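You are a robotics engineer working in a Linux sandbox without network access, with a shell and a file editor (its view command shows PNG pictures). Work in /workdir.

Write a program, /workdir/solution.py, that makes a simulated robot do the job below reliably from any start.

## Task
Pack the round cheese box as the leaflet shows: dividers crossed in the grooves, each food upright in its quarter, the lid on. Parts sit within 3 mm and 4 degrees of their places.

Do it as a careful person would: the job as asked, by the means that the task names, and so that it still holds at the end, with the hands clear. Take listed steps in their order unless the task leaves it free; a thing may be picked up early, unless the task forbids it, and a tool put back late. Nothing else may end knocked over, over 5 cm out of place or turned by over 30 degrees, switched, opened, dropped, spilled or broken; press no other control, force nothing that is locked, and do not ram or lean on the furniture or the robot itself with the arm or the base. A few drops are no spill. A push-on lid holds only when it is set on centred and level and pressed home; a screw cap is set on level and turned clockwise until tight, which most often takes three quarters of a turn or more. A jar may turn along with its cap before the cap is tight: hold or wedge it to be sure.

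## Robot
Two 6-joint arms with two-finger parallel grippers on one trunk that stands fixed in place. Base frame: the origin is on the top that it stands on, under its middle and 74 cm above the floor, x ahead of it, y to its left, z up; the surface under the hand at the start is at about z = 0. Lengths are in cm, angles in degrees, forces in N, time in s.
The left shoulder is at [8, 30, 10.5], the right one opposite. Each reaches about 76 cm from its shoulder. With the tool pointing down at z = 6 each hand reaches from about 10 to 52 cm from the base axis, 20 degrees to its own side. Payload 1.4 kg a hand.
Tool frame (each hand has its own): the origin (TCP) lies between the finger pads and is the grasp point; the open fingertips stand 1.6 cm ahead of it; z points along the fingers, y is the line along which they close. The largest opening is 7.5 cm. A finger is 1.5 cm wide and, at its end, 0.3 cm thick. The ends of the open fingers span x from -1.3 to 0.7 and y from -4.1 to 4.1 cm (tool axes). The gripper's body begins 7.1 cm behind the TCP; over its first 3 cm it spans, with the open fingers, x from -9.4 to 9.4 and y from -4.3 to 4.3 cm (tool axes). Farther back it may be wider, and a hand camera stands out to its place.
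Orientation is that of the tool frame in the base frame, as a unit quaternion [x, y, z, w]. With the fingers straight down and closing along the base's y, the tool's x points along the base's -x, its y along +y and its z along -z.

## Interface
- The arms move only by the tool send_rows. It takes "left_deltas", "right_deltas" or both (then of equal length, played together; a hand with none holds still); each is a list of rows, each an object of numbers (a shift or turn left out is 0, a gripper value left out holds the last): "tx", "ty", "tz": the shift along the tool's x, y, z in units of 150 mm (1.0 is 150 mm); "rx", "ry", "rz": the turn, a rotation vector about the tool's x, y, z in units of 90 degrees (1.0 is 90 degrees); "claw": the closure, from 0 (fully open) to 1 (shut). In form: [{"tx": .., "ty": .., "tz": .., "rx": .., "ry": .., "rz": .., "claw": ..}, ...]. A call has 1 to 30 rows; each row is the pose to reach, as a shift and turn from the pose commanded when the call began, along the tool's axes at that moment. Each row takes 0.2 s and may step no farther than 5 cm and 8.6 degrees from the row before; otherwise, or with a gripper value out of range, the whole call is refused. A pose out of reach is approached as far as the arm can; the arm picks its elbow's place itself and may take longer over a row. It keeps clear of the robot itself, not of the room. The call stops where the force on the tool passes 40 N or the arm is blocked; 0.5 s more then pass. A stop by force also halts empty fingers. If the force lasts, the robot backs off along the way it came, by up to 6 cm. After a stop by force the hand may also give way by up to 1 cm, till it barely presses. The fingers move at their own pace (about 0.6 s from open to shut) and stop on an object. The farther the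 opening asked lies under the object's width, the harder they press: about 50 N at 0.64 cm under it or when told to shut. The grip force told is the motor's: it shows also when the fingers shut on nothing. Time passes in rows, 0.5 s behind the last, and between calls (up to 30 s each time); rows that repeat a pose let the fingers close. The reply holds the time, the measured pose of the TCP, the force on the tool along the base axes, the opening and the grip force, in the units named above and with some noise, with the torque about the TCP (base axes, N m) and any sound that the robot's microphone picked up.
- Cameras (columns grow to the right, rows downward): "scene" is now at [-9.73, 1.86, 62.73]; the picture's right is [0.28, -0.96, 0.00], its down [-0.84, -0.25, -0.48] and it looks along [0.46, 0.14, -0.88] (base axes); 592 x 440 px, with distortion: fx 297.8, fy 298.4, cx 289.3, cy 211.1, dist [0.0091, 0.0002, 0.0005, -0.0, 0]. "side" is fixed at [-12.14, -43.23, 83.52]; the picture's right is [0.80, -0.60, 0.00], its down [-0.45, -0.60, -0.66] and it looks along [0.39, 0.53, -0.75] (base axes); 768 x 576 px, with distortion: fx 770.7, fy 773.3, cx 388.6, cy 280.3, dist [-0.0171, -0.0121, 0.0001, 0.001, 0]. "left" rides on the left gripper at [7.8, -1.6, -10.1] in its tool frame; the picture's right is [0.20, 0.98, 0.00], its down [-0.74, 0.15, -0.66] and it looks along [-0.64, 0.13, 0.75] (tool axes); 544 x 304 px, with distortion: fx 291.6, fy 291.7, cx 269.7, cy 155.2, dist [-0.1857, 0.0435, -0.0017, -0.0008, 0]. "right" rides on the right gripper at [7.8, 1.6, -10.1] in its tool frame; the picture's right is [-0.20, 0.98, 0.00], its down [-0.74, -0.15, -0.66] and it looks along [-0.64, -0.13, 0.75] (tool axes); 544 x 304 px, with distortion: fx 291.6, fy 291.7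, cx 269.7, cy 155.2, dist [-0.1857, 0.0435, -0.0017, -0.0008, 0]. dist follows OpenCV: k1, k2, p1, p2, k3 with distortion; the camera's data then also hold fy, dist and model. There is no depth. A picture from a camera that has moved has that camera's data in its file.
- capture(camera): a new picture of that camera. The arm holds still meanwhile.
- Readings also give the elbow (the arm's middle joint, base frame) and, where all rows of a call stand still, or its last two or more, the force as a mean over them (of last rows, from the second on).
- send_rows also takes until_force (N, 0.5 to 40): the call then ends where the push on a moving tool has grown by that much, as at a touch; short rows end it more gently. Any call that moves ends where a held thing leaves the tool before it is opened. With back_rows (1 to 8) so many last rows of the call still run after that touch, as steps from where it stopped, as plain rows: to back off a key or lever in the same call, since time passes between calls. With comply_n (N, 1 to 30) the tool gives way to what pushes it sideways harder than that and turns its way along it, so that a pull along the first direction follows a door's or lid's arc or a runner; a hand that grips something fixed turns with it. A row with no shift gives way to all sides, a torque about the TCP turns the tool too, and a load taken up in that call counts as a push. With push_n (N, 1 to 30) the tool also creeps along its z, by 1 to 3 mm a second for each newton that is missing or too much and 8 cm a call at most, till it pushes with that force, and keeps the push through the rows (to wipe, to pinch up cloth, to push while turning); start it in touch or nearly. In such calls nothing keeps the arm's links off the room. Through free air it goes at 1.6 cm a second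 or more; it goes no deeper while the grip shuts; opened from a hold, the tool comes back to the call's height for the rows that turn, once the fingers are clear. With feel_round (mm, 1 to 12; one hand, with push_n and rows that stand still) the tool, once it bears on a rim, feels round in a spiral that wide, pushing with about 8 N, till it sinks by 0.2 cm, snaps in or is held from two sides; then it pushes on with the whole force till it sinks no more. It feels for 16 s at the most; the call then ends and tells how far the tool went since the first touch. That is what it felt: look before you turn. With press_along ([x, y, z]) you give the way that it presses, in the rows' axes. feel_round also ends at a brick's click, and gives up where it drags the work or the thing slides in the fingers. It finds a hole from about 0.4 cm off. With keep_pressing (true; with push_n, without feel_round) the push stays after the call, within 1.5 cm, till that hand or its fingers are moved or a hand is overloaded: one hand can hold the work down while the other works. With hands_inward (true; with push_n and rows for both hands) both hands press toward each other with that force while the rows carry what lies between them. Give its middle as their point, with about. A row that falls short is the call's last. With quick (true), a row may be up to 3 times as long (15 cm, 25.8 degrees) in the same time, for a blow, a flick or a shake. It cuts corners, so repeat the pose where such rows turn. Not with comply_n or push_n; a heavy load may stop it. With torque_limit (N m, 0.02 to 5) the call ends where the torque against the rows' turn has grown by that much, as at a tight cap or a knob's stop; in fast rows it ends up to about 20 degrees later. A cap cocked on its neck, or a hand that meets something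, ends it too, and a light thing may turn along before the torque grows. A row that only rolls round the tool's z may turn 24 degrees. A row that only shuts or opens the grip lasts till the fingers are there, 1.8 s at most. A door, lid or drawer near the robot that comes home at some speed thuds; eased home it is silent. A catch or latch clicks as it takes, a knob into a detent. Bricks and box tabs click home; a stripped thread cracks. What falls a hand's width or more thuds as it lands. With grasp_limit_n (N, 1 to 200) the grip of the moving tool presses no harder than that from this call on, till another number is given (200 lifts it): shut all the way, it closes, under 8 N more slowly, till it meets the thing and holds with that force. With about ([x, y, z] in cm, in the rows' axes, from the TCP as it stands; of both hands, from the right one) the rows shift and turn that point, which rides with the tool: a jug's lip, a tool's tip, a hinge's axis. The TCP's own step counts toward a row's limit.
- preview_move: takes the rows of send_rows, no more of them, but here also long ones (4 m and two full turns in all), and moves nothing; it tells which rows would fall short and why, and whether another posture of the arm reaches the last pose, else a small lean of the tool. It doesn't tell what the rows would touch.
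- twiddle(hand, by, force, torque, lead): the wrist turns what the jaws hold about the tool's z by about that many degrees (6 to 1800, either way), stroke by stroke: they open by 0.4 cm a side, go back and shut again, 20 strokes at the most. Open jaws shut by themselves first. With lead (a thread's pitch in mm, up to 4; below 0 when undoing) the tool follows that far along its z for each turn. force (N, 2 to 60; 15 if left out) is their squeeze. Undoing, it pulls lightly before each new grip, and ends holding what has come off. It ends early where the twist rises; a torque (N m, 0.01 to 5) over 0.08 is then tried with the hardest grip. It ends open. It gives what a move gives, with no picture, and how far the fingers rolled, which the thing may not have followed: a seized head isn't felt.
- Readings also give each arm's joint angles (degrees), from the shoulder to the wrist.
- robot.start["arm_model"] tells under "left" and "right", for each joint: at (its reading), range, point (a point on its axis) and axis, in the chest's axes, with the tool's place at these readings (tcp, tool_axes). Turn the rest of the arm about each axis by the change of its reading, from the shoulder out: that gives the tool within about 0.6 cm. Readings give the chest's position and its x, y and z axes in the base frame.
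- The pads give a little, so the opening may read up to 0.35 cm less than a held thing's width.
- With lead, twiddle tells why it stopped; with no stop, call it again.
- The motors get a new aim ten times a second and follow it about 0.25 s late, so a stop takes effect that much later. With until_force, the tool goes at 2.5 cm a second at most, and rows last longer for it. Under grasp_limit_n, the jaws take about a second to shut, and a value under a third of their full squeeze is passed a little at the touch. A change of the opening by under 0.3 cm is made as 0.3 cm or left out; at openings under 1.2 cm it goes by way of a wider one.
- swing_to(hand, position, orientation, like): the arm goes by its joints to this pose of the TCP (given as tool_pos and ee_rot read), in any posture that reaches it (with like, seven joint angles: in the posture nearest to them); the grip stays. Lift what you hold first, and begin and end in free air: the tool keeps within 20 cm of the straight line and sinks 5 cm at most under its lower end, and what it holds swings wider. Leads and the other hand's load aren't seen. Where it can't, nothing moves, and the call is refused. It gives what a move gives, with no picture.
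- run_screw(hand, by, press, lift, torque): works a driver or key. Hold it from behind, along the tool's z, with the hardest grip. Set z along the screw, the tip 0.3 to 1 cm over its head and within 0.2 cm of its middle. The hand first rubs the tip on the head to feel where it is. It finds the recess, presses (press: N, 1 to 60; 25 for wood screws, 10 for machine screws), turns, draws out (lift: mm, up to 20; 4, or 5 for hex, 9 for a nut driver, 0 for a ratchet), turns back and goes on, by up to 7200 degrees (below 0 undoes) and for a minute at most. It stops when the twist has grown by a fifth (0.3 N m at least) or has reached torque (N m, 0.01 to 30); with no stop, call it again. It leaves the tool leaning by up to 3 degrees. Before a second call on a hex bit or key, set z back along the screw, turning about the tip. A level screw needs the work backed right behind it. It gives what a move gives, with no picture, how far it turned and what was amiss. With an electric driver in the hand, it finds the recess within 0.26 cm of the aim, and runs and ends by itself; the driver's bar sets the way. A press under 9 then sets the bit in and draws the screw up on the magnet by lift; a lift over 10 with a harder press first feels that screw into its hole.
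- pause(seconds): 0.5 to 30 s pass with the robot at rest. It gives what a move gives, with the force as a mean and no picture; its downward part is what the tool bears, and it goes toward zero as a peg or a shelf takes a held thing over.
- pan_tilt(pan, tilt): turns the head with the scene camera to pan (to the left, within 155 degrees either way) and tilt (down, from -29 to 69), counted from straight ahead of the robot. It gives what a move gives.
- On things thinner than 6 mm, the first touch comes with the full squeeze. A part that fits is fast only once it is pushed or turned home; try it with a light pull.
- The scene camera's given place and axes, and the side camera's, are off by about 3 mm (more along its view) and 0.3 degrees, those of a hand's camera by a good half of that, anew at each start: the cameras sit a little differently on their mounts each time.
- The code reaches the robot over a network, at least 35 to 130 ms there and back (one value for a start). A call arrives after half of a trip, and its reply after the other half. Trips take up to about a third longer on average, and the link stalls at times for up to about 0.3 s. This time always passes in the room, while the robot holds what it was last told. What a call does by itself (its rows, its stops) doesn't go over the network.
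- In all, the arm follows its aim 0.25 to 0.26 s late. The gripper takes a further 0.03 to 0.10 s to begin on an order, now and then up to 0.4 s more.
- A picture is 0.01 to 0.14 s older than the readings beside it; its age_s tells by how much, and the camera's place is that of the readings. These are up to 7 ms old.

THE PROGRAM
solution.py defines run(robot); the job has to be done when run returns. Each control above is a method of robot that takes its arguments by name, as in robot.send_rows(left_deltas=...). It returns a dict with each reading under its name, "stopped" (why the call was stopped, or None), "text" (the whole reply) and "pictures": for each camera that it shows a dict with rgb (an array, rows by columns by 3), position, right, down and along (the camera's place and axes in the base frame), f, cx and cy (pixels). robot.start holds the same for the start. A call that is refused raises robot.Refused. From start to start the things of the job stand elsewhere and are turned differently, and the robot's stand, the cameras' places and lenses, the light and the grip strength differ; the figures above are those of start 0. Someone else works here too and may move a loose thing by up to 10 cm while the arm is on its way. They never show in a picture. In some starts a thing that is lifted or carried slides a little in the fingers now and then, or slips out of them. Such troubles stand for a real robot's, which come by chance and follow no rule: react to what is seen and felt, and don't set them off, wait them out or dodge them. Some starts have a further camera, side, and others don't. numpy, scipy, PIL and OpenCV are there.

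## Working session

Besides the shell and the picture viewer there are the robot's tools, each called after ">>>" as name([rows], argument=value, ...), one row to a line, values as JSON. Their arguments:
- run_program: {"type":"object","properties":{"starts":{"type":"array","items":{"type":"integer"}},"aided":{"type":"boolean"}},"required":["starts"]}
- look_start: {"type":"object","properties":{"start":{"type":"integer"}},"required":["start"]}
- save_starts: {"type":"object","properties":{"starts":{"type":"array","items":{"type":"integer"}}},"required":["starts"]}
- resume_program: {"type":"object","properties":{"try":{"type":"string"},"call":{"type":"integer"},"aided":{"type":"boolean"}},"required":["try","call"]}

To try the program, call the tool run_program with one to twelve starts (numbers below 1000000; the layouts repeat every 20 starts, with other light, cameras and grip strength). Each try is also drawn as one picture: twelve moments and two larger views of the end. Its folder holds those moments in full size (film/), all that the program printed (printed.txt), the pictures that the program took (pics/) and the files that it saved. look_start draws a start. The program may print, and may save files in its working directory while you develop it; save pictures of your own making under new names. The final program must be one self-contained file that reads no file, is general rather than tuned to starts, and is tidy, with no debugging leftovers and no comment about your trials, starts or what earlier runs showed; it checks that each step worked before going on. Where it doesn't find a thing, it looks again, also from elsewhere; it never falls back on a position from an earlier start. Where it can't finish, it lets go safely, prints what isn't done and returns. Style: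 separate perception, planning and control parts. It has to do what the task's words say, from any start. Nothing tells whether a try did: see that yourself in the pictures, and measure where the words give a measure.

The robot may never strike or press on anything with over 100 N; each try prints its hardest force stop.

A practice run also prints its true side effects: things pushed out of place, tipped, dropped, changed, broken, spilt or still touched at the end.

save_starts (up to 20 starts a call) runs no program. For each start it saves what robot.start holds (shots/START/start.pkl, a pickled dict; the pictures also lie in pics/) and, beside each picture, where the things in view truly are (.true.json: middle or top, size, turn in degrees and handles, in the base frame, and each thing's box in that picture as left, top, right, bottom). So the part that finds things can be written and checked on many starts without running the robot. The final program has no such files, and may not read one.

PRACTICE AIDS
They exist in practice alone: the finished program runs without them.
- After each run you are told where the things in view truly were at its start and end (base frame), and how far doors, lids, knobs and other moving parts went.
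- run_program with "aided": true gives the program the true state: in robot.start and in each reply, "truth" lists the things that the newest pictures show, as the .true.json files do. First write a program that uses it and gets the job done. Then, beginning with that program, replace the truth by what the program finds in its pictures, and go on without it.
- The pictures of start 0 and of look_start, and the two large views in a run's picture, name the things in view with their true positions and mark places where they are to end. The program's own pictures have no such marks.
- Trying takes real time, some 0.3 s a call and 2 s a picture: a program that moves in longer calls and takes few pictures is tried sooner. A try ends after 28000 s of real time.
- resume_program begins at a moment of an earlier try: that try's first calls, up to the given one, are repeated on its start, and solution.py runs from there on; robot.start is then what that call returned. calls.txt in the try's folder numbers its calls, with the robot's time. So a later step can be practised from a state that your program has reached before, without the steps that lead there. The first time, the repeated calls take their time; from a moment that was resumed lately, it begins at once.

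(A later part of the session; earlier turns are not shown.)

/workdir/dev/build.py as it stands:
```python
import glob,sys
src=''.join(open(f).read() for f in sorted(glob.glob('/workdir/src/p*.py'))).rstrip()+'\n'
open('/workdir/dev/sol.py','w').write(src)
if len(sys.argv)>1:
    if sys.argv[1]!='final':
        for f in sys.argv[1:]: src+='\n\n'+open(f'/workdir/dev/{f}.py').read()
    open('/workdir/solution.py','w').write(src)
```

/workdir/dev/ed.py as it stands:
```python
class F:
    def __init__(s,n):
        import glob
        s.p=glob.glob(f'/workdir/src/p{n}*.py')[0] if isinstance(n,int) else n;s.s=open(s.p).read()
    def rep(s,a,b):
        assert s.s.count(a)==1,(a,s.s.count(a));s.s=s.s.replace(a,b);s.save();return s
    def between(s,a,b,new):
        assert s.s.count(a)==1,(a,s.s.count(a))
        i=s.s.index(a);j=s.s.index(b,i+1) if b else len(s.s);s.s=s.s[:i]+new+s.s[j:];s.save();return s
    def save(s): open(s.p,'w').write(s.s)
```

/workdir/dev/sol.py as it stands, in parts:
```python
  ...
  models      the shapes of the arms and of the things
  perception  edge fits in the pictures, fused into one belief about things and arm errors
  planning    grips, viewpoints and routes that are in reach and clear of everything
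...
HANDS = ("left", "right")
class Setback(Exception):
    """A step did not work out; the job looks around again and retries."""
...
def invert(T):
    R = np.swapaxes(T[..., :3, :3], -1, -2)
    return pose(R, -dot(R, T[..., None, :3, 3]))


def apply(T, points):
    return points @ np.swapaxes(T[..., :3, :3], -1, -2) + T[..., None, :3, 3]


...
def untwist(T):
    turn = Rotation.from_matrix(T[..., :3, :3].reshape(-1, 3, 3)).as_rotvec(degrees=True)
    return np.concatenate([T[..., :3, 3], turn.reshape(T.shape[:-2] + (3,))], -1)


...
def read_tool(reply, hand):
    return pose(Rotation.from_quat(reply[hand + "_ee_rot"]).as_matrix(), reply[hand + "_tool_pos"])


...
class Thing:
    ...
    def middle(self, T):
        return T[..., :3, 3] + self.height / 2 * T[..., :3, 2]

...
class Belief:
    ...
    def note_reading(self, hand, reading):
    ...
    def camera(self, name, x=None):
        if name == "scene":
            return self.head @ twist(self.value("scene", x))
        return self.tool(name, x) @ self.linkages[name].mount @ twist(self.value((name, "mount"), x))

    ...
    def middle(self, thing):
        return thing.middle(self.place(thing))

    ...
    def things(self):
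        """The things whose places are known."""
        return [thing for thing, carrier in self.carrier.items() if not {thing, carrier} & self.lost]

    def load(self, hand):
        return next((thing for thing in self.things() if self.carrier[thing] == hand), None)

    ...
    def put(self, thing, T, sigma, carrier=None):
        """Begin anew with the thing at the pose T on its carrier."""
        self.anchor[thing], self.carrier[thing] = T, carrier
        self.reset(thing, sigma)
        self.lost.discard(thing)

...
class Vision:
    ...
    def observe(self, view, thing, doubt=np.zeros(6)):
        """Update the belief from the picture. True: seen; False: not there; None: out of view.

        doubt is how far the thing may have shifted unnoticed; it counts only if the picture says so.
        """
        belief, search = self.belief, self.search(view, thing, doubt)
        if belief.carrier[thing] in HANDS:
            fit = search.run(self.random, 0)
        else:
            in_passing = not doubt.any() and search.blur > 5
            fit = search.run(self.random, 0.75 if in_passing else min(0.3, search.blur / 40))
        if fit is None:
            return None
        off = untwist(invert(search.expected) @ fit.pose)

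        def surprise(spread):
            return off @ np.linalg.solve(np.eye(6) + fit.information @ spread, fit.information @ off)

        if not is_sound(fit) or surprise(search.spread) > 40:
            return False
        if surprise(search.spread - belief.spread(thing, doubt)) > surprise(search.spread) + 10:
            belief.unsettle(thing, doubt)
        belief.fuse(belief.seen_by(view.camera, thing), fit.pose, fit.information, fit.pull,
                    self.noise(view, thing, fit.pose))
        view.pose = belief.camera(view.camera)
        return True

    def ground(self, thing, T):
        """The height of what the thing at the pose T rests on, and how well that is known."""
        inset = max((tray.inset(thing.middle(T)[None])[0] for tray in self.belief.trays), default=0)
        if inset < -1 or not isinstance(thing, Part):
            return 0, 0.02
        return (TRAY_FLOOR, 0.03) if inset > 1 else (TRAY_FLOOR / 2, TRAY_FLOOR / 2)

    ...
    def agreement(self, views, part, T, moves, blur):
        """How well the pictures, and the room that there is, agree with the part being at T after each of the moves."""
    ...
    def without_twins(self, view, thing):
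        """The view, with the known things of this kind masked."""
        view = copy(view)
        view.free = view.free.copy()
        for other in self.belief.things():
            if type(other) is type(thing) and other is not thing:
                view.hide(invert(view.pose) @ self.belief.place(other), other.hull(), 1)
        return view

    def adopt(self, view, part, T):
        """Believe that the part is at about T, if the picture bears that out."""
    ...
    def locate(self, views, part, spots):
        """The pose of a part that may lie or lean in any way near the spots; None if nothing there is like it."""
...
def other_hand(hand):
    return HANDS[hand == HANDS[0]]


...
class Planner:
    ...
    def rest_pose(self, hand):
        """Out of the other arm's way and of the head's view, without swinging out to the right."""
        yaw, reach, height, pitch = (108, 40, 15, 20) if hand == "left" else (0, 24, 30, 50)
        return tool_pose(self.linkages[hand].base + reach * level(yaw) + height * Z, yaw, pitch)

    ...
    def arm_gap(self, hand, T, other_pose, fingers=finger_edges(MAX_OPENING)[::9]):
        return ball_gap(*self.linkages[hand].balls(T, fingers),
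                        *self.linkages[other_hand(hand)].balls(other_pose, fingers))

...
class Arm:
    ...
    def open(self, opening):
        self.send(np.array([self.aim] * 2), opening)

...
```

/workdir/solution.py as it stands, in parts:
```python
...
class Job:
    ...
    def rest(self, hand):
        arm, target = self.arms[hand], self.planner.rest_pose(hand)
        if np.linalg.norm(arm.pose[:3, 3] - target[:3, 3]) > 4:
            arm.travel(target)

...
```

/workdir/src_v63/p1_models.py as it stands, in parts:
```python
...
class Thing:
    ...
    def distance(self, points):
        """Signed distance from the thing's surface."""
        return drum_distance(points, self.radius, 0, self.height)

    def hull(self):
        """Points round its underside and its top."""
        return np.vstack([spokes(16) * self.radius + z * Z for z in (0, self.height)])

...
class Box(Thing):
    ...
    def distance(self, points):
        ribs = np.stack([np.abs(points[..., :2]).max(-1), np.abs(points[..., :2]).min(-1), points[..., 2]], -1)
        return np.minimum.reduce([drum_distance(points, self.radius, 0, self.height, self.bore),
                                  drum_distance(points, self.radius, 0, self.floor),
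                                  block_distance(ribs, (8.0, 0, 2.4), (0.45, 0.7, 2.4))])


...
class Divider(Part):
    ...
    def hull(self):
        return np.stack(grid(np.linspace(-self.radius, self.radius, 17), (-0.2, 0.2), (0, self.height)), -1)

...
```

```bash
cd /workdir; sed -n 1,232p src/p2_perception.py; cat dev/lb.py dev/le.py dev/rp.py dev/replay.py
```

```text
# ======================================================================================
# Perception: finding a shape in one picture
# ======================================================================================

TONE_MIX = np.array([[0.3, 1, 0], [0.55, -1, 1], [0.15, 0, -1]], np.float32)
GAMMA = 2.4

Fit = namedtuple("Fit", "pose information pull edges_seen edges_found colour")


class View:
    """One picture, with its lens and a mask of the pixels that the robot itself doesn't cover."""

    def __init__(self, camera, picture):
        self.camera, self.read_pose = camera, read_camera(picture)
        self.pose = self.read_pose  # until the belief has corrected it
        self.focal = np.array([picture["f"], picture.get("fy", picture["f"])])
        self.centre = np.array([picture["cx"], picture["cy"]])
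        self.distortion = picture.get("dist", np.zeros(5))
        rgb = picture["rgb"].astype(np.float32)
        self.light = cv2.GaussianBlur(((rgb + 14) / 128) ** GAMMA, (0, 0), 0.6)
        tone = np.log(cv2.GaussianBlur(rgb, (0, 0), 0.6) + 20) @ TONE_MIX
        wood = tone[::4, ::4][(tone[::4, ::4] > (4.2, 0.1, 0.2)).all(-1)]
        self.tone = tone - (np.median(wood, 0) if len(wood) > 200 else np.float32((5.0, 0.2, 0.3)))
        self.burnt = cv2.blur((rgb[..., [1, 0, 1]] > 246).astype(np.float32), (3, 3))
        self.free = np.zeros(rgb.shape[:2], np.uint8)
        self.free[2:-2, 2:-2] = 1

    def project(self, T, points):
        q = apply(T, points)
        depth = np.maximum(q[..., 2], 0.5)
        x, y = q[..., 0] / depth, q[..., 1] / depth
        k1, k2, p1, p2, k3 = self.distortion
        r2 = np.minimum(x * x + y * y, 4)
        k = 1 + r2 * (k1 + r2 * (k2 + r2 * k3))
        return np.stack([x * k + 2 * p1 * x * y + p2 * (r2 + 2 * x * x),
                         y * k + p1 * (r2 + 2 * y * y) + 2 * p2 * x * y], -1) * self.focal + self.centre

    @staticmethod
    def sample(image, pixels, mode=cv2.INTER_LINEAR):
        flat = pixels.reshape(-1, 2).astype(np.float32)
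        rows = np.resize(flat, (len(flat) // 1024 + 1, 1024, 2))
        values = cv2.remap(image, rows, None, mode).reshape((-1,) + image.shape[2:])
        return values[:len(flat)].reshape(pixels.shape[:-1] + image.shape[2:])

    def shows(self, pixels):
        return self.sample(self.free, pixels, cv2.INTER_NEAREST) > 0

    def hide(self, T, points, margin=4):
        """Mask the convex hull of the points, if they lie before the camera."""
        if apply(T, points)[:, 2].min() > 0.5:
            hull = cv2.convexHull(np.round(self.project(T, points)).astype(np.int32))
            cv2.fillConvexPoly(self.free, hull, 0)
            cv2.polylines(self.free, [hull], True, 0, 2 * margin)

    def looks(self, thing, T):
        """The edges and patches of the thing at the pose T in the camera's frame."""
        return tuple(thing.looks(invert(T)[:3, 3], (self.pose @ T)[2, :3]))

    def normals(self, T, edges):
        """Where the edges lie in the picture, and the unit vectors across them."""
        pixels = self.project(T, edges[:, :3])
        along = self.project(T, edges[:, :3] + 0.01 * edges[:, 3:6]) - pixels
        across = self.project(T, edges[:, :3] + 0.01 * edges[:, 6:9]) - pixels
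        normal = unit(along[..., ::-1] * (-1, 1))
        return pixels, normal * np.where(dot(normal, across) < 0, -1, 1)[..., None]


def edge_strength(step, change):
    return np.where(change.any(-1), dot(step, change), np.linalg.norm(step, axis=-1))


def mean_seen(values, seen, unseen=0.25):
    """The mean over the last axis, drawn towards a middling value where little is seen."""
    weights = np.where(seen, 1, 0.35)
    return (np.where(seen, values, unseen) * weights).sum(-1) / np.maximum(weights.sum(-1), 1e-6)


def edge_score(view, T, edges, span, clear=True):
    pixels, normal = view.normals(T, edges)
    step = view.sample(view.tone, pixels + span * normal) - view.sample(view.tone, pixels - span * normal)
    return mean_seen(np.clip(edge_strength(step, edges[:, 9:]) / 0.2, -0.5, 1), view.shows(pixels) & clear)


def colour_match(view, T, patches):
    pixels = view.project(T, patches[:, :3])
    off = (view.sample(view.tone, pixels) - patches[:, 3:6]) / patches[:, 6:]
    off = np.where((off < 0) & (view.sample(view.burnt, pixels) > 0.3), 0, off)
    return np.exp(-dot(off, off) / 4), view.shows(pixels)


def thinned(rows, count):
    return rows[::max(1, round(len(rows) / count))]


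def match_edges(view, T, edges, reach):
    """Look across each edge for the nearest clear step of tone; gives pixels, normals and weights."""
    pixels, normal = view.normals(T, edges)
    offsets = np.arange(-reach - 1.5, reach + 1.6, 0.5)
    line = pixels[:, None] + offsets[:, None] * normal[:, None]
    light = sum(view.sample(view.light, line + k * normal[:, None, ::-1] * (-1, 1)) for k in (-1.2, 0, 1.2))
    profile = light / (light.mean(1, keepdims=True) + 1e-4) @ TONE_MIX / GAMMA
    strength = edge_strength(profile[:, 4:] - profile[:, :-4], edges[:, None, 9:])
    before, at, after, offsets = strength[:, :-2], strength[:, 1:-1], strength[:, 2:], offsets[3:-3]
    peaks = (at >= before) & (at > after) & view.shows(line[:, 3:-3])
    appeal = peaks * np.sqrt(np.maximum(at, 0)) * np.exp(-0.5 * (offsets / reach) ** 2)
    best = np.arange(len(edges)), appeal.argmax(1)
    shift = offsets[best[1]] + 0.25 * (before - after)[best] / np.minimum((before - 2 * at + after)[best], -1e-6)
    weight = np.clip((at[best] - 0.025) / 0.08, 0, 1) * (appeal[best] > 0)
    return pixels + (shift * (weight > 0))[:, None] * normal, normal, weight


class Search:
    """Finds a thing near its expected pose in the camera's frame.

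    spread is the covariance of that pose, as a twist in the thing's frame. unblocked tells
    which of some points in that frame no other thing hides.
    """

    def __init__(self, view, thing, expected, spread, unblocked):
        self.view, self.thing, self.unblocked = view, thing, unblocked
        self.expected, self.spread, self.root = expected, spread, np.linalg.cholesky(spread)
        points = view.looks(thing, expected)[0][:, :3]
        pixels = view.project(self.pose_at(np.vstack([np.zeros(6), self.root.T])), points)
        self.in_view = view.shows(pixels[0])
        self.in_view[self.in_view] = unblocked(points[self.in_view])
        self.blur = np.sqrt(np.median(((pixels[1:] - pixels[0]) ** 2).sum((0, 2))))  # in pixels

    def pose_at(self, x):
        return self.expected @ twist(x)

    def model(self, T):
        return [rows[self.unblocked(rows[:, :3])] for rows in self.view.looks(self.thing, T)]

    def rough(self, random):
        """A likely twist, by sampling ever closer round the best poses so far."""
        edges, patches = self.model(self.expected)
        edges, root, blur = thinned(edges, 90), self.root, self.blur
        best, step = np.zeros((1, 6)), 1.4
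        while step * blur > 2.5:
            draws = best[random.integers(len(best), size=700)] + step * random.standard_normal((700, 6))
            draws = np.vstack([best, draws])
            T = self.pose_at(draws @ root.T)
            score = (edge_score(self.view, T, edges, np.clip(step * blur / 5, 1.5, 4))
                     + 0.6 * mean_seen(*colour_match(self.view, T, patches)) - 0.004 * dot(draws, draws))
            best, step = draws[np.argsort(-score)[:12]], step * 0.45
        return root @ best[0]

    def refine(self, x):
        """Fit the edges robustly, starting from the twist x."""
        view, prior = self.view, np.linalg.inv(self.spread)
        for reach in (5, 4, 3, 2, 2):
            edges, patches = self.model(self.pose_at(x))
            edges = edges[view.shows(view.project(self.pose_at(x), edges[:, :3]))]
            if len(edges) < 12:
                return None
            target, normal, weight = match_edges(view, self.pose_at(x), edges, reach)
            nudged = self.pose_at(x) @ twist(np.vstack([np.zeros(6), 1e-3 * np.eye(6)]))
            offsets = dot(view.project(nudged, edges[:, :3]) - target, normal)
            residual, J, step = offsets[0], (offsets[1:] - offsets[0]).T / 1e-3, np.zeros(6)
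            for scale in np.geomspace(reach, max(0.6, reach / 5), 8):
                weighted = J.T * weight / (1 + ((residual + J @ step) / scale) ** 2) ** 2 / max(1, scale) ** 2
                step = -np.linalg.solve(weighted @ J + prior, weighted @ residual + prior @ x)
            x, residual = untwist(twist(x) @ twist(step)), residual + J @ step
        match, seen = colour_match(view, self.pose_at(x), patches)
        return Fit(self.pose_at(x), weighted @ J, -weighted @ residual, len(edges),
                   np.mean(np.minimum(2 * weight, 1) * (np.abs(residual) < 1)),
                   match[seen].mean() if seen.sum() > 2 else np.nan)

    def run(self, random, least_share=0.3):
        """The best fit, or None if too little of the thing is in view to judge."""
        if self.in_view.sum() < 16 or self.in_view.mean() < least_share:
            return None
        unmoved = self.refine(np.zeros(6))
        moved = [self.refine(x) for x in (self.rough(random), self.rough(random)) if x.any()]
        return max(filter(None, [unmoved, *moved]), default=None,
                   key=lambda fit: fit_merit(fit) + 0.04 * (fit is unmoved))


def fit_merit(fit):
    return fit.edges_found + 0.5 * np.nan_to_num(fit.colour, nan=0.4)


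def is_sound(fit):
    return fit is not None and fit.edges_found > 0.45 and not fit.colour < 0.3


def scan(view, thing, posture, spots, count):
    """The likeliest of the spots for the thing to rest on, as level poses."""
    world, eye = invert(view.pose), view.pose[:3, 3]
    spots = spots[view.shows(view.project(world, spots + Z))]
    if not len(spots):
        return []
    away = pose(about(Z, heading(spots - eye) - 90), spots)
    typical_eye = np.median(apply(invert(away), eye[None]), 0)
    shortlist = []
    for turn in pose(about(Z, np.array(posture.yaws))):
        edges, patches = thing.looks(apply(invert(turn @ posture.pose), typical_eye)[0], posture.pose[2, :3])
        T = world @ away @ turn @ posture.pose
        colour = mean_seen(*colour_match(view, T, patches), unseen=0.1)
        keep = np.argsort(-colour)[:3000 // len(posture.yaws)]
        span = max(1.6, 0.25 * view.focal[0] / np.linalg.norm(typical_eye))
        shortlist.append((away[keep] @ turn, colour[keep] + edge_score(view, T[keep], thinned(edges, 80), span)))
    T, scores = map(np.concatenate, zip(*shortlist))
    T, found = T[np.argsort(-scores)], []
    while len(T) and len(found) < count:
        found.append(T[0])
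        apart = np.linalg.norm(T[:, :3, 3] - T[0, :3, 3], axis=1) > 2.5
        T = T[apart | (T[:, :3, 0] @ T[0, :3, 0] < 0.5)]
    return found


def find_table_end(view):
    """The y at which the table ends on the right, where a wall may stand."""
    x, y = np.meshgrid(np.arange(20, 56, 2), np.arange(-43, -75, -0.5), indexing="ij")
    pixels = view.project(invert(view.pose), np.stack([x, y, 0 * x], -1))
    wood = (np.abs(view.sample(view.tone, pixels)[..., 1:]) < (0.07, 0.12)).all(-1) & view.shows(pixels)
    return np.percentile(np.where(wood, y, y.max()).min(1), 15)


def find_trays(view):
    """The trays on the table, and their bare spots as rows of x, y and free radius."""
    cell = 0.5
    x, y = np.meshgrid(np.arange(0, 60, cell), np.arange(-50, 80, cell), indexing="ij")
    pixels = view.project(invert(view.pose), np.stack([x, y, 0 * x + Tray.rim_height], -1))
    tone = view.sample(view.tone, pixels)
    blue = ((tone[..., 1] < -0.15) & (tone[..., 2] < -0.2) & view.shows(pixels)).astype(np.uint8)
    count, labels = cv2.connectedComponents(cv2.morphologyEx(blue, cv2.MORPH_OPEN, np.ones((2, 2), np.uint8)))
    trays = [Tray(np.c_[x[labels == k], y[labels == k]]) for k in range(1, count) if (labels == k).sum() > 240]
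    room = cv2.distanceTransform(blue, cv2.DIST_L2, 5) * cell
    return trays, np.stack([x, y, room], -1)[room > 0]

"bench of locate: python lb.py a|b [filter]"
import le,glob,sol,numpy as np,sys,time,re
from multiprocessing import Pool
from sol import *
def episodes(kind):
    L=sorted(glob.glob(f'/workdir/runs/02[56]*/ep_*_{kind}.pkl'))
    old={'a':['018_start123_00','018_start125_00','018_start131_00','023_start151_00','024_start174_00','024_start174_02','024_start177_00','024_start179_00','024_start180_00'],
         'b':['018_start123_01','018_start125_01','018_start131_01','023_start151_01','024_start174_01','024_start174_03','024_start177_01','024_start179_01','024_start179_09','024_start179_21','024_start179_23','024_start179_25','024_start180_01']+['024_start179_%02d'%k for k in (3,5,7,11,13,15,17,19)]}[kind]
    return L+[f'/tmp/le/{o}.pkl' for o in old]
def short(fn): return re.sub(r'.*/(\d+)_start(\d+)(/ep)?_(\w+).pkl',r'\2_\4',fn)
def one(fn):
    J,vs,p,spots,t=le.load(fn);B,V=J.belief,J.vision;t0=time.process_time()
    if len(vs)>1:
        m=B.middle(p);spots=V.spots(p);spots=spots[np.linalg.norm((spots-m)[:,:2],axis=1)<6]
    else: spots=V.spots(p)
    V.mistaken=[];T=V.locate(vs,p,spots);r=T is not None and V.adopt(vs[-1],p,T)
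    T0=T;e=B.middle(p)-t['centre'];ti=tilt_of(B.place(p));tt=t['tilt']
    dt=abs(ti-tt) if p.name=='jar' else abs(min(ti,180-ti)-min(tt,180-tt))
    if 60<tt<120 and 60<ti<120: dt=max(dt,abs(wrap(heading(B.place(p)[:3,2])-t['yaw']-90,180)) if abs(tt-90)<3 else 0)
    ok=r and (np.linalg.norm(e)<2.5 if len(vs)==1 else np.linalg.norm(e)<1.2 and dt<11)
    T=B.place(p);sc=V.agreement(vs,p,T,np.eye(4)[None],.04)[0]
    return ok,'%-16s %-5s true %s yaw%4.0f tilt%3d  %s'%(short(fn),'' if ok else 'BAD',t['centre'],t['yaw'],tt,'err %s tilt %.0f axis %.0f'%(np.round(e,1),ti,heading(B.place(p)[:3,2])) if r else 'DENIED' if T0 is not None else 'NOT FOUND')+' score %.2f %.1fs'%(sc,time.process_time()-t0)
if __name__=='__main__':
    L=[f for f in episodes(sys.argv[1]) if len(sys.argv)<3 or sys.argv[2]=='all' or re.search(sys.argv[2],short(f))]
    R=Pool(2).map(one,L,1)
    for ok,s in R:
        if not ok or len(sys.argv)>2: print(s)
    print(sum(r[0] for r in R),'of',len(R))
"dump every Vision.locate call of runs as an episode: python le.py RUN..."
import pickle,sys,copy,os,numpy as np,sol
class Stop(BaseException): pass
TN={'cheddar':'waxed cheddar truckle','crackers':'cracker stack','goat cheese':'herb goat cheese','jar':'fig chutney jar','lid':'round box lid'}
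def dump(run):
    log=pickle.load(open(f'/workdir/runs/{run}/log.pkl','rb'))
    src=open(f'/workdir/runs/{run}/solution.py').read();code=src.split('# ---------------- dev harness')[0]
    ns={'_L':lambda *a:0,'_sn':lambda t:t.name,'_v':lambda *a:'','_Dev':type('D',(),{'log':log})};exec(code,ns)
    if "open('log.pkl','wb'))" in src: exec(src.split("open('log.pkl','wb'))")[1],ns)
    class R:
        start=log[0][2];i=0
        class Refused(Exception): pass
        def __getattr__(s,n):
            if n.startswith('__'): raise AttributeError
            def g(**k):
                if R.i+1>=len(log): raise Stop
                R.i+=1
                if log[R.i][0]!=n: print('diverged',R.i);raise Stop
                return log[R.i][2]
            return g
    ns['print']=lambda *a:0
    V=ns['Vision'];f=V.locate;v0=V.view;cnt=[0]
    def view(s,c,p):
        v=v0(s,c,p);v.rgb=p['rgb'];return v
    V.view=view
    def g(s,views,part,spots,*a):
        truth=None
        for n,k,o in log[R.i::-1]:
            for x in o.get('truth') or []:
                if truth is None and (x['name']==TN.get(part.name)): truth=x
        J,vs,p=copy.deepcopy((job,views,part))
        for o in [J,J.belief,J.vision,J.planner,J.box,J.leaflet,*J.parts,*J.arms.values(),*J.belief.linkages.values(),*J.belief.trays,*getattr(J.belief,'racks',[]),*vs]:
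            o.__class__=getattr(sol,type(o).__name__)
            if hasattr(o,'robot'): o.robot=None
        for k in ('_rnd','_todo','_cnt'): vars(J).pop(k,0)
        for v in vs: v.light=v.tone=v.burnt=None
        pickle.dump((J,vs,p,spots,truth),open(f'/tmp/le/{run}_{cnt[0]:02d}.pkl','wb'));cnt[0]+=1
        return f(s,views,part,spots,*a)
    V.locate=g
    job=ns['_Dev'].job=ns['Job'](R())
    try: job.run()
    except (Stop,Exception) as e: print(run,repr(e)[:80])
    print(run,cnt[0])
def load(fn):
    J,vs,p,spots,truth=pickle.load(open(fn,'rb'))
    for old,new in zip(J.parts,sol.leaflet_steps()): vars(old).update(vars(new))
    for v in vs:
        w=sol.View(v.camera,dict(rgb=v.rgb,f=v.focal[0],fy=v.focal[1],cx=v.centre[0],cy=v.centre[1],dist=v.distortion,position=[0,0,0],right=[1,0,0],down=[0,1,0],along=[0,0,1]))
        for k,a in vars(w).items():
            if vars(v).get(k) is None: setattr(v,k,a)
    if not hasattr(J.belief,'lost_at'): J.belief.lost_at={p:J.belief.middle(p)}
    J.vision.tried={}
    return J,vs,p,spots,truth
if __name__=='__main__':
    for r in sys.argv[1:]: dump(r)
"state(run, call): job (with the CURRENT code's classes) just before that call, and the log"
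import pickle,os,numpy as np,sol
class Stop(BaseException): pass
def _raw(run,upto):
    log=pickle.load(open(f'/workdir/runs/{run}/log.pkl','rb'))
    src=open(f'/workdir/runs/{run}/solution.py').read();code=src.split('# ---------------- dev harness')[0]
    ns={'_L':lambda *a:0,'_sn':lambda t:t.name,'_v':lambda *a:'','_Dev':type('D',(),{'log':log})};exec(code,ns)
    if "open('log.pkl','wb'))" in src: exec(src.split("open('log.pkl','wb'))")[1],ns)
    class R:
        start=log[0][2];i=0
        class Refused(Exception): pass
        def __getattr__(s,n):
            def g(**k):
                if R.i+1>=upto or R.i+1>=len(log): raise Stop
                R.i+=1;assert log[R.i][0]==n,(R.i,n,log[R.i][0]);return log[R.i][2]
            return g
    ns['print']=lambda *a:0
    job=ns['_Dev'].job=ns['Job'](R())
    try: job.run()
    except Stop: pass
    return job,log
def state(run,call):
    fn=f'/tmp/st_{run}_{call}.pkl'
    if not os.path.exists(fn):
        job,log=_raw(run,call)
        for o in [job,job.belief,job.vision,job.planner,job.box,job.leaflet,*job.parts,*job.arms.values(),*job.belief.linkages.values(),*getattr(job.belief,"trays",[]),*getattr(job.belief,"racks",[])]:
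            o.__class__=getattr(sol,type(o).__name__)
            if hasattr(o,'robot'): o.robot=None
        pickle.dump((job,log[call][2]),open(fn,'wb'))
    job,o=pickle.load(open(fn,'rb'))
    for old,new in zip(job.parts,sol.leaflet_steps()): vars(old).update(vars(new))
    return job,o
def draw(view,B,V,thing,rgb,name=None,im=None):
    import cv2
    im=cv2.resize(rgb[...,::-1],None,fx=1.5,fy=1.5,interpolation=cv2.INTER_CUBIC) if im is None else im
    e=V.search(view,thing);q=view.project(e.expected,e.model(e.expected)[0][:,:3])
    for a in q[view.shows(q)]: cv2.circle(im,tuple(np.round((a+.5)*1.5-.5).astype(int)),1,(255,0,255),-1)
    if name: cv2.imwrite(name,im)
    return im
"replay(run, upto, hook): re-run the run's own solution on its log; returns (module namespace, job)"
import pickle,os,numpy as np
class Stop(BaseException): pass
def replay(run,upto,hook=None,src=None):
    log=pickle.load(open(f'/workdir/runs/{run}/log.pkl','rb'))
    ns={};code=open(src or f'/workdir/runs/{run}/solution.py').read().split('# ---------------- dev harness')[0];exec(code,ns)
    class R:
        start=log[0][2];i=0
        class Refused(Exception): pass
        def __getattr__(s,n):
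            def g(**k):
                if hook: hook(R.i,ns,job,log)
                if R.i>=upto or R.i+1>=len(log): raise Stop
                R.i+=1;assert log[R.i][0]==n,(R.i,n,log[R.i][0]);return log[R.i][2]
            return g
    job=ns['Job'](R())
    try: job.run()
    except Stop: pass
    return ns,job,log
```

```bash
cd /workdir/dev; ls /tmp/le | wc -l; nproc; (time python lb.py a) 2>&1 | tail -12; (time python lb.py b) 2>&1 | tail -12; grep -n "lost_at\|without_twins" ../src/*.py
```

```text
77
2
167_crackers_a   BAD   true [22.0, 12.4, 2.5] yaw -38 tilt 90  err [-1.2 -0.4  2.2] tilt 89 axis 52 score 1.54 2.2s
50 of 51

real	0m57.734s
user	1m50.338s
sys	0m2.450s
179_03           BAD   true [31.9, 3.6, 2.5] yaw -65 tilt 91  NOT FOUND score 0.73 5.3s
179_05           BAD   true [31.9, 3.6, 2.5] yaw -65 tilt 91  NOT FOUND score 0.78 5.2s
179_15           BAD   true [31.9, 3.6, 2.5] yaw -65 tilt 91  NOT FOUND score 0.74 4.5s
179_17           BAD   true [31.9, 3.6, 2.5] yaw -65 tilt 91  NOT FOUND score 0.91 4.5s
179_19           BAD   true [31.9, 3.6, 2.5] yaw -65 tilt 91  err [-0.   0.2 -0.3] tilt 0 axis 72 score 1.05 4.9s
58 of 63

real	2m41.888s
user	5m14.921s
sys	0m0.605s
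../src/p2_perception.py:259:        self.lost_at = {}  # where each thing was when it was lost, until it is held again
../src/p2_perception.py:379:        self.lost_at.setdefault(thing, self.middle(thing))
../src/p2_perception.py:549:        for T in scan(self.without_twins(view, thing), thing, thing.postures()[0], spots, count):
../src/p2_perception.py:587:        way = (middle - self.belief.lost_at[part]) * (1, 1, 0)
../src/p2_perception.py:592:    def without_twins(self, view, thing):
../src/p2_perception.py:629:        views = [self.without_twins(view, part) for view in views]
../src/p5_job.py:216:        self.belief.lost_at.pop(part, None)
```

```bash
cd /workdir/dev; python - <<'E'
from ed import F
f=F(2)
f.rep('''        self.lost_at = {}  # where each thing was when it was lost, until it is held again
''','''        self.seen_at = {}     # where each thing was last seen
        self.lost_along = {}  # points on the way from there to where it was missed, until it is held again
''')
f.rep('''        self.lost_at.setdefault(thing, self.middle(thing))
''','''        middle = self.middle(thing)
        self.lost_along.setdefault(thing, np.linspace(self.seen_at.get(thing, middle), middle, 8))
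''')
f.rep('''        view.pose = belief.camera(view.camera)
        return True
''','''        view.pose, belief.seen_at[thing] = belief.camera(view.camera), belief.middle(thing)
        return True
''')
f.rep('''        way = (middle - self.belief.lost_at[part]) * (1, 1, 0)
''','''        ways = (middle[:, None] - self.belief.lost_along[part]) * (1, 1, 0)
        way = ways[np.arange(len(ways)), np.linalg.norm(ways, axis=-1).argmin(1)]
''')
f.rep('''        """The view, with the known things of this kind masked."""
        view = copy(view)
        view.free = view.free.copy()
        for other in self.belief.things():
            if type(other) is type(thing) and other is not thing:
''','''        """The view, with the known things of this kind masked."""
        view, kind = copy(view), Food if isinstance(thing, Food) else type(thing)
        view.free = view.free.copy()
        for other in self.belief.things():
            if isinstance(other, kind) and other is not thing:
''')
F(5).rep("self.belief.lost_at.pop(part, None)","self.belief.lost_along.pop(part, None)")
f=F('/workdir/dev/le.py')
f.rep("""    if not hasattr(J.belief,'lost_at'): J.belief.lost_at={p:J.belief.middle(p)}
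""","""    if not hasattr(J.belief,'lost_along'):
        if not hasattr(J.belief,'lost_at'): J.belief.lost_at={p:J.belief.middle(p)}
        J.belief.lost_along={k:v[None] for k,v in J.belief.lost_at.items()};J.belief.seen_at={}
""")
E
grep -n "self.odds(" ../src/*.py; python build.py; python le.py 033_start234; cat > a2.py <<'E'
import le,sys,numpy as np
from sol import *
for k in map(int,sys.argv[1:]):
  for stretch in (0,1):
    J,vs,p,spots,t=le.load('/tmp/le/033_start234_%02d.pkl'%k);B,V=J.belief,J.vision
    if stretch and p.name=='jar': B.lost_along[p]=np.linspace([28.7,-6.1,10],B.lost_along[p][0],8)
    T=V.locate(vs,p,spots);r=T is not None and V.adopt(vs[-1],p,T)
    print(k,p.name,len(vs),stretch,T is not None and (p.middle(T).round(1),T[:3,2].round(2)),r,t and (t['centre'],t['tilt']))
E
python a2.py 0 1 2 3 4
```

```text
../src/p2_perception.py:625:                scores = self.agreement(views, part, T, moves, step / 2 or 0.6) + self.odds(part, T @ moves)
diverged 171
033_start234 Stop()
033_start234 2
0 goat cheese 1 0 (array([ 32.4, -11.1,   3.3]), array([0.11, 0.49, 0.87])) True ([32.8, -10.7, 2.2], 0)
0 goat cheese 1 1 (array([ 32.4, -11.1,   3.3]), array([0.11, 0.49, 0.87])) True ([32.8, -10.7, 2.2], 0)
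1 goat cheese 5 0 (array([ 33.3, -10.6,   2.1]), array([-0.  , -0.02,  1.  ])) True ([32.8, -10.7, 2.2], 0)
1 goat cheese 5 1 (array([ 33.3, -10.6,   2.1]), array([-0.  , -0.02,  1.  ])) True ([32.8, -10.7, 2.2], 0)Traceback (most recent call last):
  File "/workdir/dev/a2.py", line 5, in <module>
    J,vs,p,spots,t=le.load('/tmp/le/033_start234_%02d.pkl'%k);B,V=J.belief,J.vision
                   ~~~~~~~^^^^^^^^^^^^^^^^^^^^^^^^^^^^^^^^^^^
  File "/workdir/dev/le.py", line 45, in load
    J,vs,p,spots,truth=pickle.load(open(fn,'rb'))
                                   ~~~~^^^^^^^^^
FileNotFoundError: [Errno 2] No such file or directory: '/tmp/le/033_start234_02.pkl'
```

```bash
cd /workdir/dev; cat > a2.py <<'E'
import le,sys,pickle,numpy as np
from sol import *
log=pickle.load(open('/workdir/runs/033_start234/log.pkl','rb'))
for call in (203,220,235):
  for stretch in (0,1):
    J,vs,p,spots,t=le.load('/tmp/le/033_start234_01.pkl');B,V=J.belief,J.vision
    B.put(p,p.seat,np.full(6,.05),J.box);jar=J.foods[3]
    o=log[call][2]
    for h in HANDS: B.note_reading(h,read_tool(log[call-1][2],h))
    B.lost.add(jar);B.dropped.add(jar)
    B.lost_along[jar]=np.linspace([28.7,-6.1,10] if stretch else [25,10,10],[25,10,10],8)
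    v=V.view('scene',o['pictures']['scene'])
    T=V.locate([v],jar,V.spots(jar));r=T is not None and V.adopt(v,jar,T)
    print(call,stretch,T is not None and (jar.middle(T).round(1),T[:3,2].round(2),V.agreement([v],jar,T,np.eye(4),.04)),r)
E
python a2.py; python lb.py a | tail; python lb.py b | tail
```

```text
203 0 (array([26.1, -6.9,  4.3]), array([ 0.97, -0.24,  0.08]), np.float64(1.4433991571543394)) True
203 1 (array([25.6, -6.8,  5.3]), array([ 0.98, -0.18,  0.09]), np.float64(1.4449334806176246)) True
220 0 (array([20.9, 16.3,  5.4]), array([ 1.  , -0.06,  0.06]), np.float64(1.4824371385126223)) False
220 1 (array([20.2, 14.9,  5.1]), array([-0.81,  0.13, -0.57]), np.float64(1.447906331957867)) True
235 0 (array([20.9, 16.4,  4.1]), array([-0.81,  0.27, -0.53]), np.float64(1.4781246638363879)) True
235 1 (array([26. , -6.9,  4.5]), array([ 0.97, -0.24,  0.08]), np.float64(1.4519796848573068)) True
51 of 51
179_03           BAD   true [31.9, 3.6, 2.5] yaw -65 tilt 91  NOT FOUND score 0.73 4.1s
179_05           BAD   true [31.9, 3.6, 2.5] yaw -65 tilt 91  NOT FOUND score 0.78 4.2s
179_15           BAD   true [31.9, 3.6, 2.5] yaw -65 tilt 91  NOT FOUND score 0.74 4.4s
179_17           BAD   true [31.9, 3.6, 2.5] yaw -65 tilt 91  NOT FOUND score 0.91 4.4s
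179_19           BAD   true [31.9, 3.6, 2.5] yaw -65 tilt 91  err [-0.   0.2 -0.3] tilt 0 axis 72 score 1.05 5.0s
58 of 63
```

```bash
cd /workdir/dev; sed -n 200,256p ../src/p1_models.py; python - <<'E'
from ed import F
f=F(2)
f.rep('''        hull = apply(T @ moves, part.hull())
        z, z_sigma = self.ground(part, T)
        room = np.minimum(self.belief.distance(hull, [part]), hull[..., 2] - z + z_sigma).min(-1)
        return np.mean(scores, 0) + 0.5 * np.minimum(room + 0.1, 0)
''','''        body = np.vstack([part.hull(), part.height / 2 * Z])
        points, (z, z_sigma) = apply(T @ moves, body), self.ground(part, T)
        room = np.minimum(self.belief.distance(points, [part]), points[..., 2] - z + z_sigma)
        room = (room + np.minimum(part.distance(body), 0)).min(-1)
        return np.mean(scores, 0) + 0.5 * np.minimum(room + 0.1, 0) - 0.1 * np.maximum(room - 0.4, 0)
''')
E
python build.py; python a2.py; python lb.py a | tail; python lb.py b | tail
```

```text
def block_distance(points, centre, half):
    gap = np.abs(points - centre) - half
    return np.linalg.norm(np.maximum(gap, 0), axis=-1) + np.minimum(gap.max(-1), 0)


def drum_distance(points, radius, low, high, bore=None):
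    r = np.hypot(points[..., 0], points[..., 1])
    radial = r - radius if bore is None else np.maximum(r - radius, bore - r)
    axial = np.maximum(low - points[..., 2], points[..., 2] - high)
    return np.hypot(np.maximum(radial, 0), np.maximum(axial, 0)) + np.minimum(np.maximum(radial, axial), 0)


def tips_at(points, yaw, pitch, roll=0.0):
    """Tool poses with the fingertips at the points."""
    return tool_pose(points, yaw, pitch, roll) @ pose(p=-TIP)


# A way to rest: the thing's pose over a spot on the ground, and the turns about the vertical that
# are worth trying, as seen from a camera.
Posture = namedtuple("Posture", "pose yaws")


class Thing:
    """A shape that can be found in pictures and kept clear of."""

    name = ""
    radius = height = 0.0
    symmetry = 0  # the least turn about z that leaves it unchanged; 0 for a round thing

    def postures(self):
        """The upright one comes first."""
        yaws = {0: [0.0], 180: np.arange(-84.0, 90, 6), 360: np.arange(-44.0, 45, 4)}[self.symmetry]
        return [Posture(np.eye(4), yaws)]

    def edges(self, eye):
        """The edges that show from the eye, which is given in the thing's frame."""
        raise NotImplementedError

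    def patches(self, eye):
        """Spots of known colour that show from the eye."""
        raise NotImplementedError

    def looks(self, eye, up):
        """Its edges and patches, when the direction up in its frame points at the ceiling."""
        return self.edges(eye), self.patches(eye)

    def distance(self, points):
        """Signed distance from the thing's surface."""
        return drum_distance(points, self.radius, 0, self.height)

    def hull(self):
        """Points round its underside and its top."""
        return np.vstack([spokes(16) * self.radius + z * Z for z in (0, self.height)])

    def middle(self, T):
        return T[..., :3, 3] + self.height / 2 * T[..., :3, 2]

203 0 (array([20.6, 15.9,  8.3]), array([ 0.72, -0.26,  0.64]), np.float64(1.0703719456325922)) True
203 1 (array([26.5, -7. ,  3.1]), array([-0.21,  0.04, -0.98]), np.float64(1.3700477824994812)) True
220 0 (array([20.6, 16.4,  8.5]), array([ 0.72, -0.33,  0.61]), np.float64(1.0517770015500827)) True
220 1 (array([26.7, -6.9,  2.6]), array([-0.07,  0.01, -1.  ]), np.float64(1.357252406515181)) True
235 0 (array([21. , 16.7,  8.5]), array([ 0.53, -0.29,  0.8 ]), np.float64(1.0664157306954967)) True
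235 1 (array([26.5, -6.9,  3.1]), array([-0.19,  0.04, -0.98]), np.float64(1.3843784709081604)) True
51 of 51
179_03           BAD   true [31.9, 3.6, 2.5] yaw -65 tilt 91  NOT FOUND score 0.73 4.5s
179_05           BAD   true [31.9, 3.6, 2.5] yaw -65 tilt 91  NOT FOUND score 0.78 4.2s
179_15           BAD   true [31.9, 3.6, 2.5] yaw -65 tilt 91  NOT FOUND score 0.68 4.3s
179_17           BAD   true [31.9, 3.6, 2.5] yaw -65 tilt 91  NOT FOUND score 0.91 4.6s
179_19           BAD   true [31.9, 3.6, 2.5] yaw -65 tilt 91  err [ 0.   0.2 -0.3] tilt 0 axis 82 score 1.07 4.7s
58 of 63
```

```bash
cd /workdir/dev; python - <<'E'
from ed import F
f=F(2)
f.rep('''        body = np.vstack([part.hull(), part.height / 2 * Z])
        points, (z, z_sigma) = apply(T @ moves, body), self.ground(part, T)
        room = np.minimum(self.belief.distance(points, [part]), points[..., 2] - z + z_sigma)
        room = (room + np.minimum(part.distance(body), 0)).min(-1)
        return np.mean(scores, 0) + 0.5 * np.minimum(room + 0.1, 0) - 0.1 * np.maximum(room - 0.4, 0)
''','''        room = self.room(part, T, moves)
        return np.mean(scores, 0) + 0.5 * np.minimum(room + 0.1, 0) - 0.1 * part.stands * np.maximum(room - 0.4, 0)

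    def room(self, part, T, moves):
        """The gap from the part to the ground and the other things: negative if it cuts in, positive if it hovers."""
        body = np.vstack([part.hull(), part.height / 2 * Z])
        points, (z, z_sigma) = apply(T @ moves, body), self.ground(part, T)
        gaps = np.minimum(self.belief.distance(points, [part]), points[..., 2] - z + z_sigma)
        return (gaps + np.minimum(part.distance(body), 0)).min(-1)
''')
f=F(3)
f.rep('''            apart = self.arm_gap(hand, T, self.rest_pose(other_hand(hand)))
''','''            apart = self.arm_gap(hand, np.array([T, lifted[able]]), self.rest_pose(other_hand(hand))).min(0)
''')
f.rep('''        for detour in detours:
''','''        for detour in np.roll(detours, -int(15 * self.variety), 0):
''')
f=F(4)
f.rep('''        if stopped or "out of reach" in reply["text"]:
            self.aim = reading
            raise Setback(f"the {self.hand} hand was stopped: {stopped or 'out of reach'}")
        self.aim = aims[-1]
''','''        short = stopped or "out of reach" in reply["text"]
        self.aim = reading if short else aims[-1]
        if stopped or (np.abs(untwist(invert(self.aim) @ aims[-1])) > self.NEAR_ENOUGH).any():
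            raise Setback(f"the {self.hand} hand was stopped: {stopped or 'out of reach'}")
''')
f.rep('''    MOST_LAG = 1.0   # degrees by which a joint trails its command in free air
''','''    MOST_LAG = 1.0   # degrees by which a joint trails its command in free air
    NEAR_ENOUGH = (1.2, 1.2, 1.2, 4, 4, 4)  # to a pose that is out of reach
''')
f=F(5)
f.rep("self.planner.variety += 0.3","self.planner.variety = min(self.planner.variety + 0.3, 1.2)")
E
python build.py; grep -n "out of reach" ../runs/0[12]*/dev.txt | cut -c1-330 | head -20
```

```text
../runs/011_start21/dev.txt:350:    #139 t318 r 22 rows {'until_force': 12}  rd [27.69 9.45 8.41]y3.6 p19.6 r1.8 F [0 2 0] w 0.32 36.9  ['right hand out of reach, approached as far as the arm can: row 8 (row 8: the arm would meet the other arm; short by 0.7 cm and 0.0 degrees)']
../runs/011_start21/dev.txt:351:    SETBACK the right hand was stopped: out of reach
../runs/011_start25/dev.txt:174:     #71 t168 l 21 rows  0.0 rd [31.74 26.37 15.96]y-73.0 p37.8 r0.7 F [0 0 0] w 7.5 0.0  ['left hand out of reach, approached as far as the arm can: row 15 (row 15: the arm would meet the other arm; short by 0.7 cm and 2.0 degrees)']
../runs/011_start25/dev.txt:175:     SETBACK the left hand was stopped: out of reach
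../runs/011_start25/dev.txt:197:     #81 t203 l 21 rows  0.0 rd [31.58 26.17 16.20]y-72.8 p38.4 r0.4 F [2 1 1] w 7.5 0.0  ['left hand out of reach, approached as far as the arm can: row 15 (row 15: the arm would meet the other arm; short by 0.8 cm and 3.0 degrees)']
../runs/011_start25/dev.txt:198:     SETBACK the left hand was stopped: out of reach
../runs/011_start25/dev.txt:220:     #91 t238 l 20 rows  0.0 rd [28.60 25.03 15.01]y-66.2 p43.5 r0.1 F [2 1 1] w 7.5 0.0  ['left hand out of reach, approached as far as the arm can: row 15 (row 15: the arm would meet the other arm; short by 0.4 cm and 1.0 degrees)']
../runs/011_start25/dev.txt:221:     SETBACK the left hand was stopped: out of reach
../runs/011_start25/dev.txt:285:    #114 t287 r 22 rows {'until_force': 12}  rd [29.08 11.33 8.79]y-15.5 p39.1 r6.3 F [-1 -5 -2] w 0.34 35.7  ['right hand out of reach, approached as far as the arm can: row 7 (row 7: the arm would meet the other arm; short by 0.7 cm and 0.0 degrees)']
../runs/011_start25/dev.txt:286:    SETBACK the right hand was stopped: out of reach
../runs/015_start67/dev.txt:565:    #207 t442 r 24 rows   rd [28.32 3.63 10.72]y92.2 p3.4 r5.5 F [-3 -5 -5] w 4.17 6.6  ['right hand out of reach, approached as far as the arm can: row 17 (row 17: joint 4 at its end (1 is at the shoulder); short by 0.3 cm and 3.0 degrees)']
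../runs/015_start67/dev.txt:566:    SETBACK the right hand was stopped: out of reach
../runs/017_start108/dev.txt:136:     #52 t139 l 27 rows  0.0 rd [18.75 10.45 6.68]y-63.0 p23.2 r68.1 F [0 1 1] w 7.51 0.0  ["left hand out of reach, approached as far as the arm can: row 18 (row 18: the arm would meet the robot's body; short by 0.6 cm and 4.0 degrees)"]
../runs/017_start108/dev.txt:137:     SETBACK the left hand was stopped: out of reach
../runs/017_start108/dev.txt:141:   #53 t140 l 7 rows   rd [18.83 10.33 10.08]y-63.5 p23.0 r68.0 F [-1 -0 -2] w 7.51 0.1  ['left hand out of reach, approached as far as the arm can: row 4 (row 4: joint 4 at its end (1 is at the shoulder); short by 0.9 cm and 0.0 degrees)']
../runs/017_start108/dev.txt:142:   SETBACK the left hand was stopped: out of reach
../runs/017_start108/dev.txt:146:   #54 t141 l 4 rows   rd [18.91 10.33 10.60]y-63.5 p23.2 r67.8 F [-2 -1 -1] w 7.51 0.0  ['left hand out of reach, approached as far as the arm can: row 2 (row 2: joint 4 at its end (1 is at the shoulder); short by 1.4 cm and 0.0 degrees)']
../runs/017_start108/dev.txt:147:   SETBACK the left hand was stopped: out of reach
../runs/017_start108/dev.txt:151:   #55 t142 l 3 rows   rd [18.97 10.35 10.91]y-63.6 p23.4 r67.5 F [-0 1 -2] w 7.51 0.0  ['left hand out of reach, approached as far as the arm can: row 1 (row 1: joint 4 at its end (1 is at the shoulder); short by 0.7 cm and 0.0 degrees)']
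../runs/017_start108/dev.txt:152:   SETBACK the left hand was stopped: out of reach
```

```bash
cd /workdir/dev; python build.py harness; sed -i 's/np.array(\[T, lifted\[able\]\])/np.array([T])/' ../solution.py; grep -n "apart = self" ../solution.py
```

```text
1529:            apart = self.arm_gap(hand, np.array([T]), self.rest_pose(other_hand(hand))).min(0)
```

>>> run_program(starts=[236], aided=true)

```text
start 236: the program ran to its end; ended at 475 s after 232 calls; force stops 0; side effects: none; picture: runs/034_start236/film.png
truly, at the start (base frame, cm): round cheese box middle [31.2, 10.3, 2.8], turned -85.0 degrees; notched divider middle [39.8, -14.9, 2.6], turned -90.0 degrees; notched divider middle [44.3, -14.9, 2.6], turned -90.0 degrees; waxed cheddar truckle middle [23.6, -19.8, 2.3], turned -90.0 degrees; cracker stack middle [23.7, -9.8, 2.5], turned -90.0 degrees; herb goat cheese middle [32.3, -19.8, 2.2], turned -90.0 degrees; fig chutney jar middle [32.4, -9.8, 2.6], turned -90.0 degrees; round box lid middle [35.1, 35.5, 2.4], turned -90.0 degrees; lid tray middle [35.1, 35.5, 0.6], turned -90.0 degrees; picnic tray middle [33.1, -14.8, 1.0], turned -90.0 degrees; picnic cheese box leaflet middle [59.9, 9.7, 13.3], turned -90.0 degrees
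truly, at the end (base frame, cm): round cheese box middle [31.2, 10.4, 2.8], turned -85.0 degrees; notched divider middle [31.2, 10.5, 2.7], turned -85.0 degrees; notched divider middle [31.2, 10.4, 2.7], turned -175.0 degrees; waxed cheddar truckle middle [34.7, 7.4, 2.4], turned -6.0 degrees; cracker stack middle [34.2, 14.0, 2.6], turned 24.0 degrees; herb goat cheese middle [27.7, 13.3, 2.3], turned -66.0 degrees; fig chutney jar middle [28.2, 6.9, 2.7], turned -76.0 degrees; round box lid middle [31.2, 10.5, 6.4], turned -137.0 degrees; green napkin middle [22.9, 79.6, 2.0], its own corners [[13.5, 75.9, 0.1], [18.8, 86.7, 0.1], [20.7, 83.2, 2.9], [32.3, 69.1, 0.1]], 25% lying open; picnic tray middle [33.1, -14.8, 1.0], turned -90.0 degrees
A 0.00/0.00/0.0 B 0.00/0.00/0.0 ch 0.05/0.01/0.0 cr 0.04/0.01/0.0 go 0.15/0.00/0.0 ja 0.05/0.00/0.0 li 0.22/0.05/0.4 t475 cpu67 pics86 calls232
```

```bash
cd /workdir; grep -n "out of reach\|> take\|ROUTE" runs/034_start236/dev.txt | cut -c1-260
```

```text
71:   > take A right [1.80 0.00 3.69]y0.0 p30.0 r0.0  4.788870509088084
160:   > take B right [-3.40 0.00 3.69]y0.0 p30.0 r0.0  4.826114409070564
252:    > take cheddar left [0.00 0.00 3.79]y0.0 p30.0 r0.0  4.6999305066989825
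254:      ROUTE short 0.37 cpu 0.3
335:    > take crackers left [0.39 0.00 4.33]y0.0 p15.0 r0.0  4.297603609478991
420:    > take goat left [-0.52 0.00 3.59]y0.0 p35.0 r0.0  4.853242506084263
512:    > take jar right [-0.95 0.00 4.50]y0.0 p20.0 r0.0  4.087948362486398
605:   > take lid left [-0.55 0.00 3.62]y0.0 p20.0 r0.0  4.989626116740723
```

```bash
cd /workdir; sed -i 's/        arm, target = self.arms\[hand\], self.planner.rest_pose(hand)/        arm, target = self.arms[hand], raised(self.planner.rest_pose(hand), -1.0)/' solution.py; grep -n "raised(self.planner.rest_pose" solution.py
```

```text
1922:        arm, target = self.arms[hand], raised(self.planner.rest_pose(hand), -1.0)
```

>>> run_program(starts=[236], aided=true)

```text
start 236: the program ran to its end; ended at 468 s after 227 calls; force stops 0; side effects: none; picture: runs/035_start236/film.png
truly, at the start (base frame, cm): round cheese box middle [31.2, 10.3, 2.8], turned -85.0 degrees; notched divider middle [39.8, -14.9, 2.6], turned -90.0 degrees; notched divider middle [44.3, -14.9, 2.6], turned -90.0 degrees; waxed cheddar truckle middle [23.6, -19.8, 2.3], turned -90.0 degrees; cracker stack middle [23.7, -9.8, 2.5], turned -90.0 degrees; herb goat cheese middle [32.3, -19.8, 2.2], turned -90.0 degrees; fig chutney jar middle [32.4, -9.8, 2.6], turned -90.0 degrees; round box lid middle [35.1, 35.5, 2.4], turned -90.0 degrees; lid tray middle [35.1, 35.5, 0.6], turned -90.0 degrees; picnic tray middle [33.1, -14.8, 1.0], turned -90.0 degrees; picnic cheese box leaflet middle [59.9, 9.7, 13.3], turned -90.0 degrees
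truly, at the end (base frame, cm): round cheese box middle [31.2, 10.3, 2.8], turned -85.0 degrees; notched divider middle [31.2, 10.4, 2.7], turned -85.0 degrees; notched divider middle [31.3, 10.3, 2.7], turned -175.0 degrees; waxed cheddar truckle middle [34.7, 7.4, 2.4], turned -81.0 degrees; cracker stack middle [34.2, 13.9, 2.6], turned 24.0 degrees; herb goat cheese middle [27.8, 13.3, 2.3], turned -65.0 degrees; fig chutney jar middle [28.2, 6.9, 2.7], turned -78.0 degrees; round box lid middle [31.2, 10.4, 6.4], turned -138.0 degrees; picnic tray middle [33.1, -14.8, 1.0], turned -90.0 degrees; green napkin middle [22.9, 79.6, 2.0], its own corners [[13.5, 75.9, 0.1], [18.8, 86.7, 0.1], [20.7, 83.2, 2.9], [32.3, 69.1, 0.1]], 25% lying open
A 0.00/0.00/0.0 B 0.00/0.00/0.0 ch 0.00/0.00/0.0 cr 0.04/0.01/0.0 go 0.11/0.00/0.0 ja 0.14/0.01/0.0 li 0.24/0.06/0.4 t468 cpu67 pics86 calls227
```

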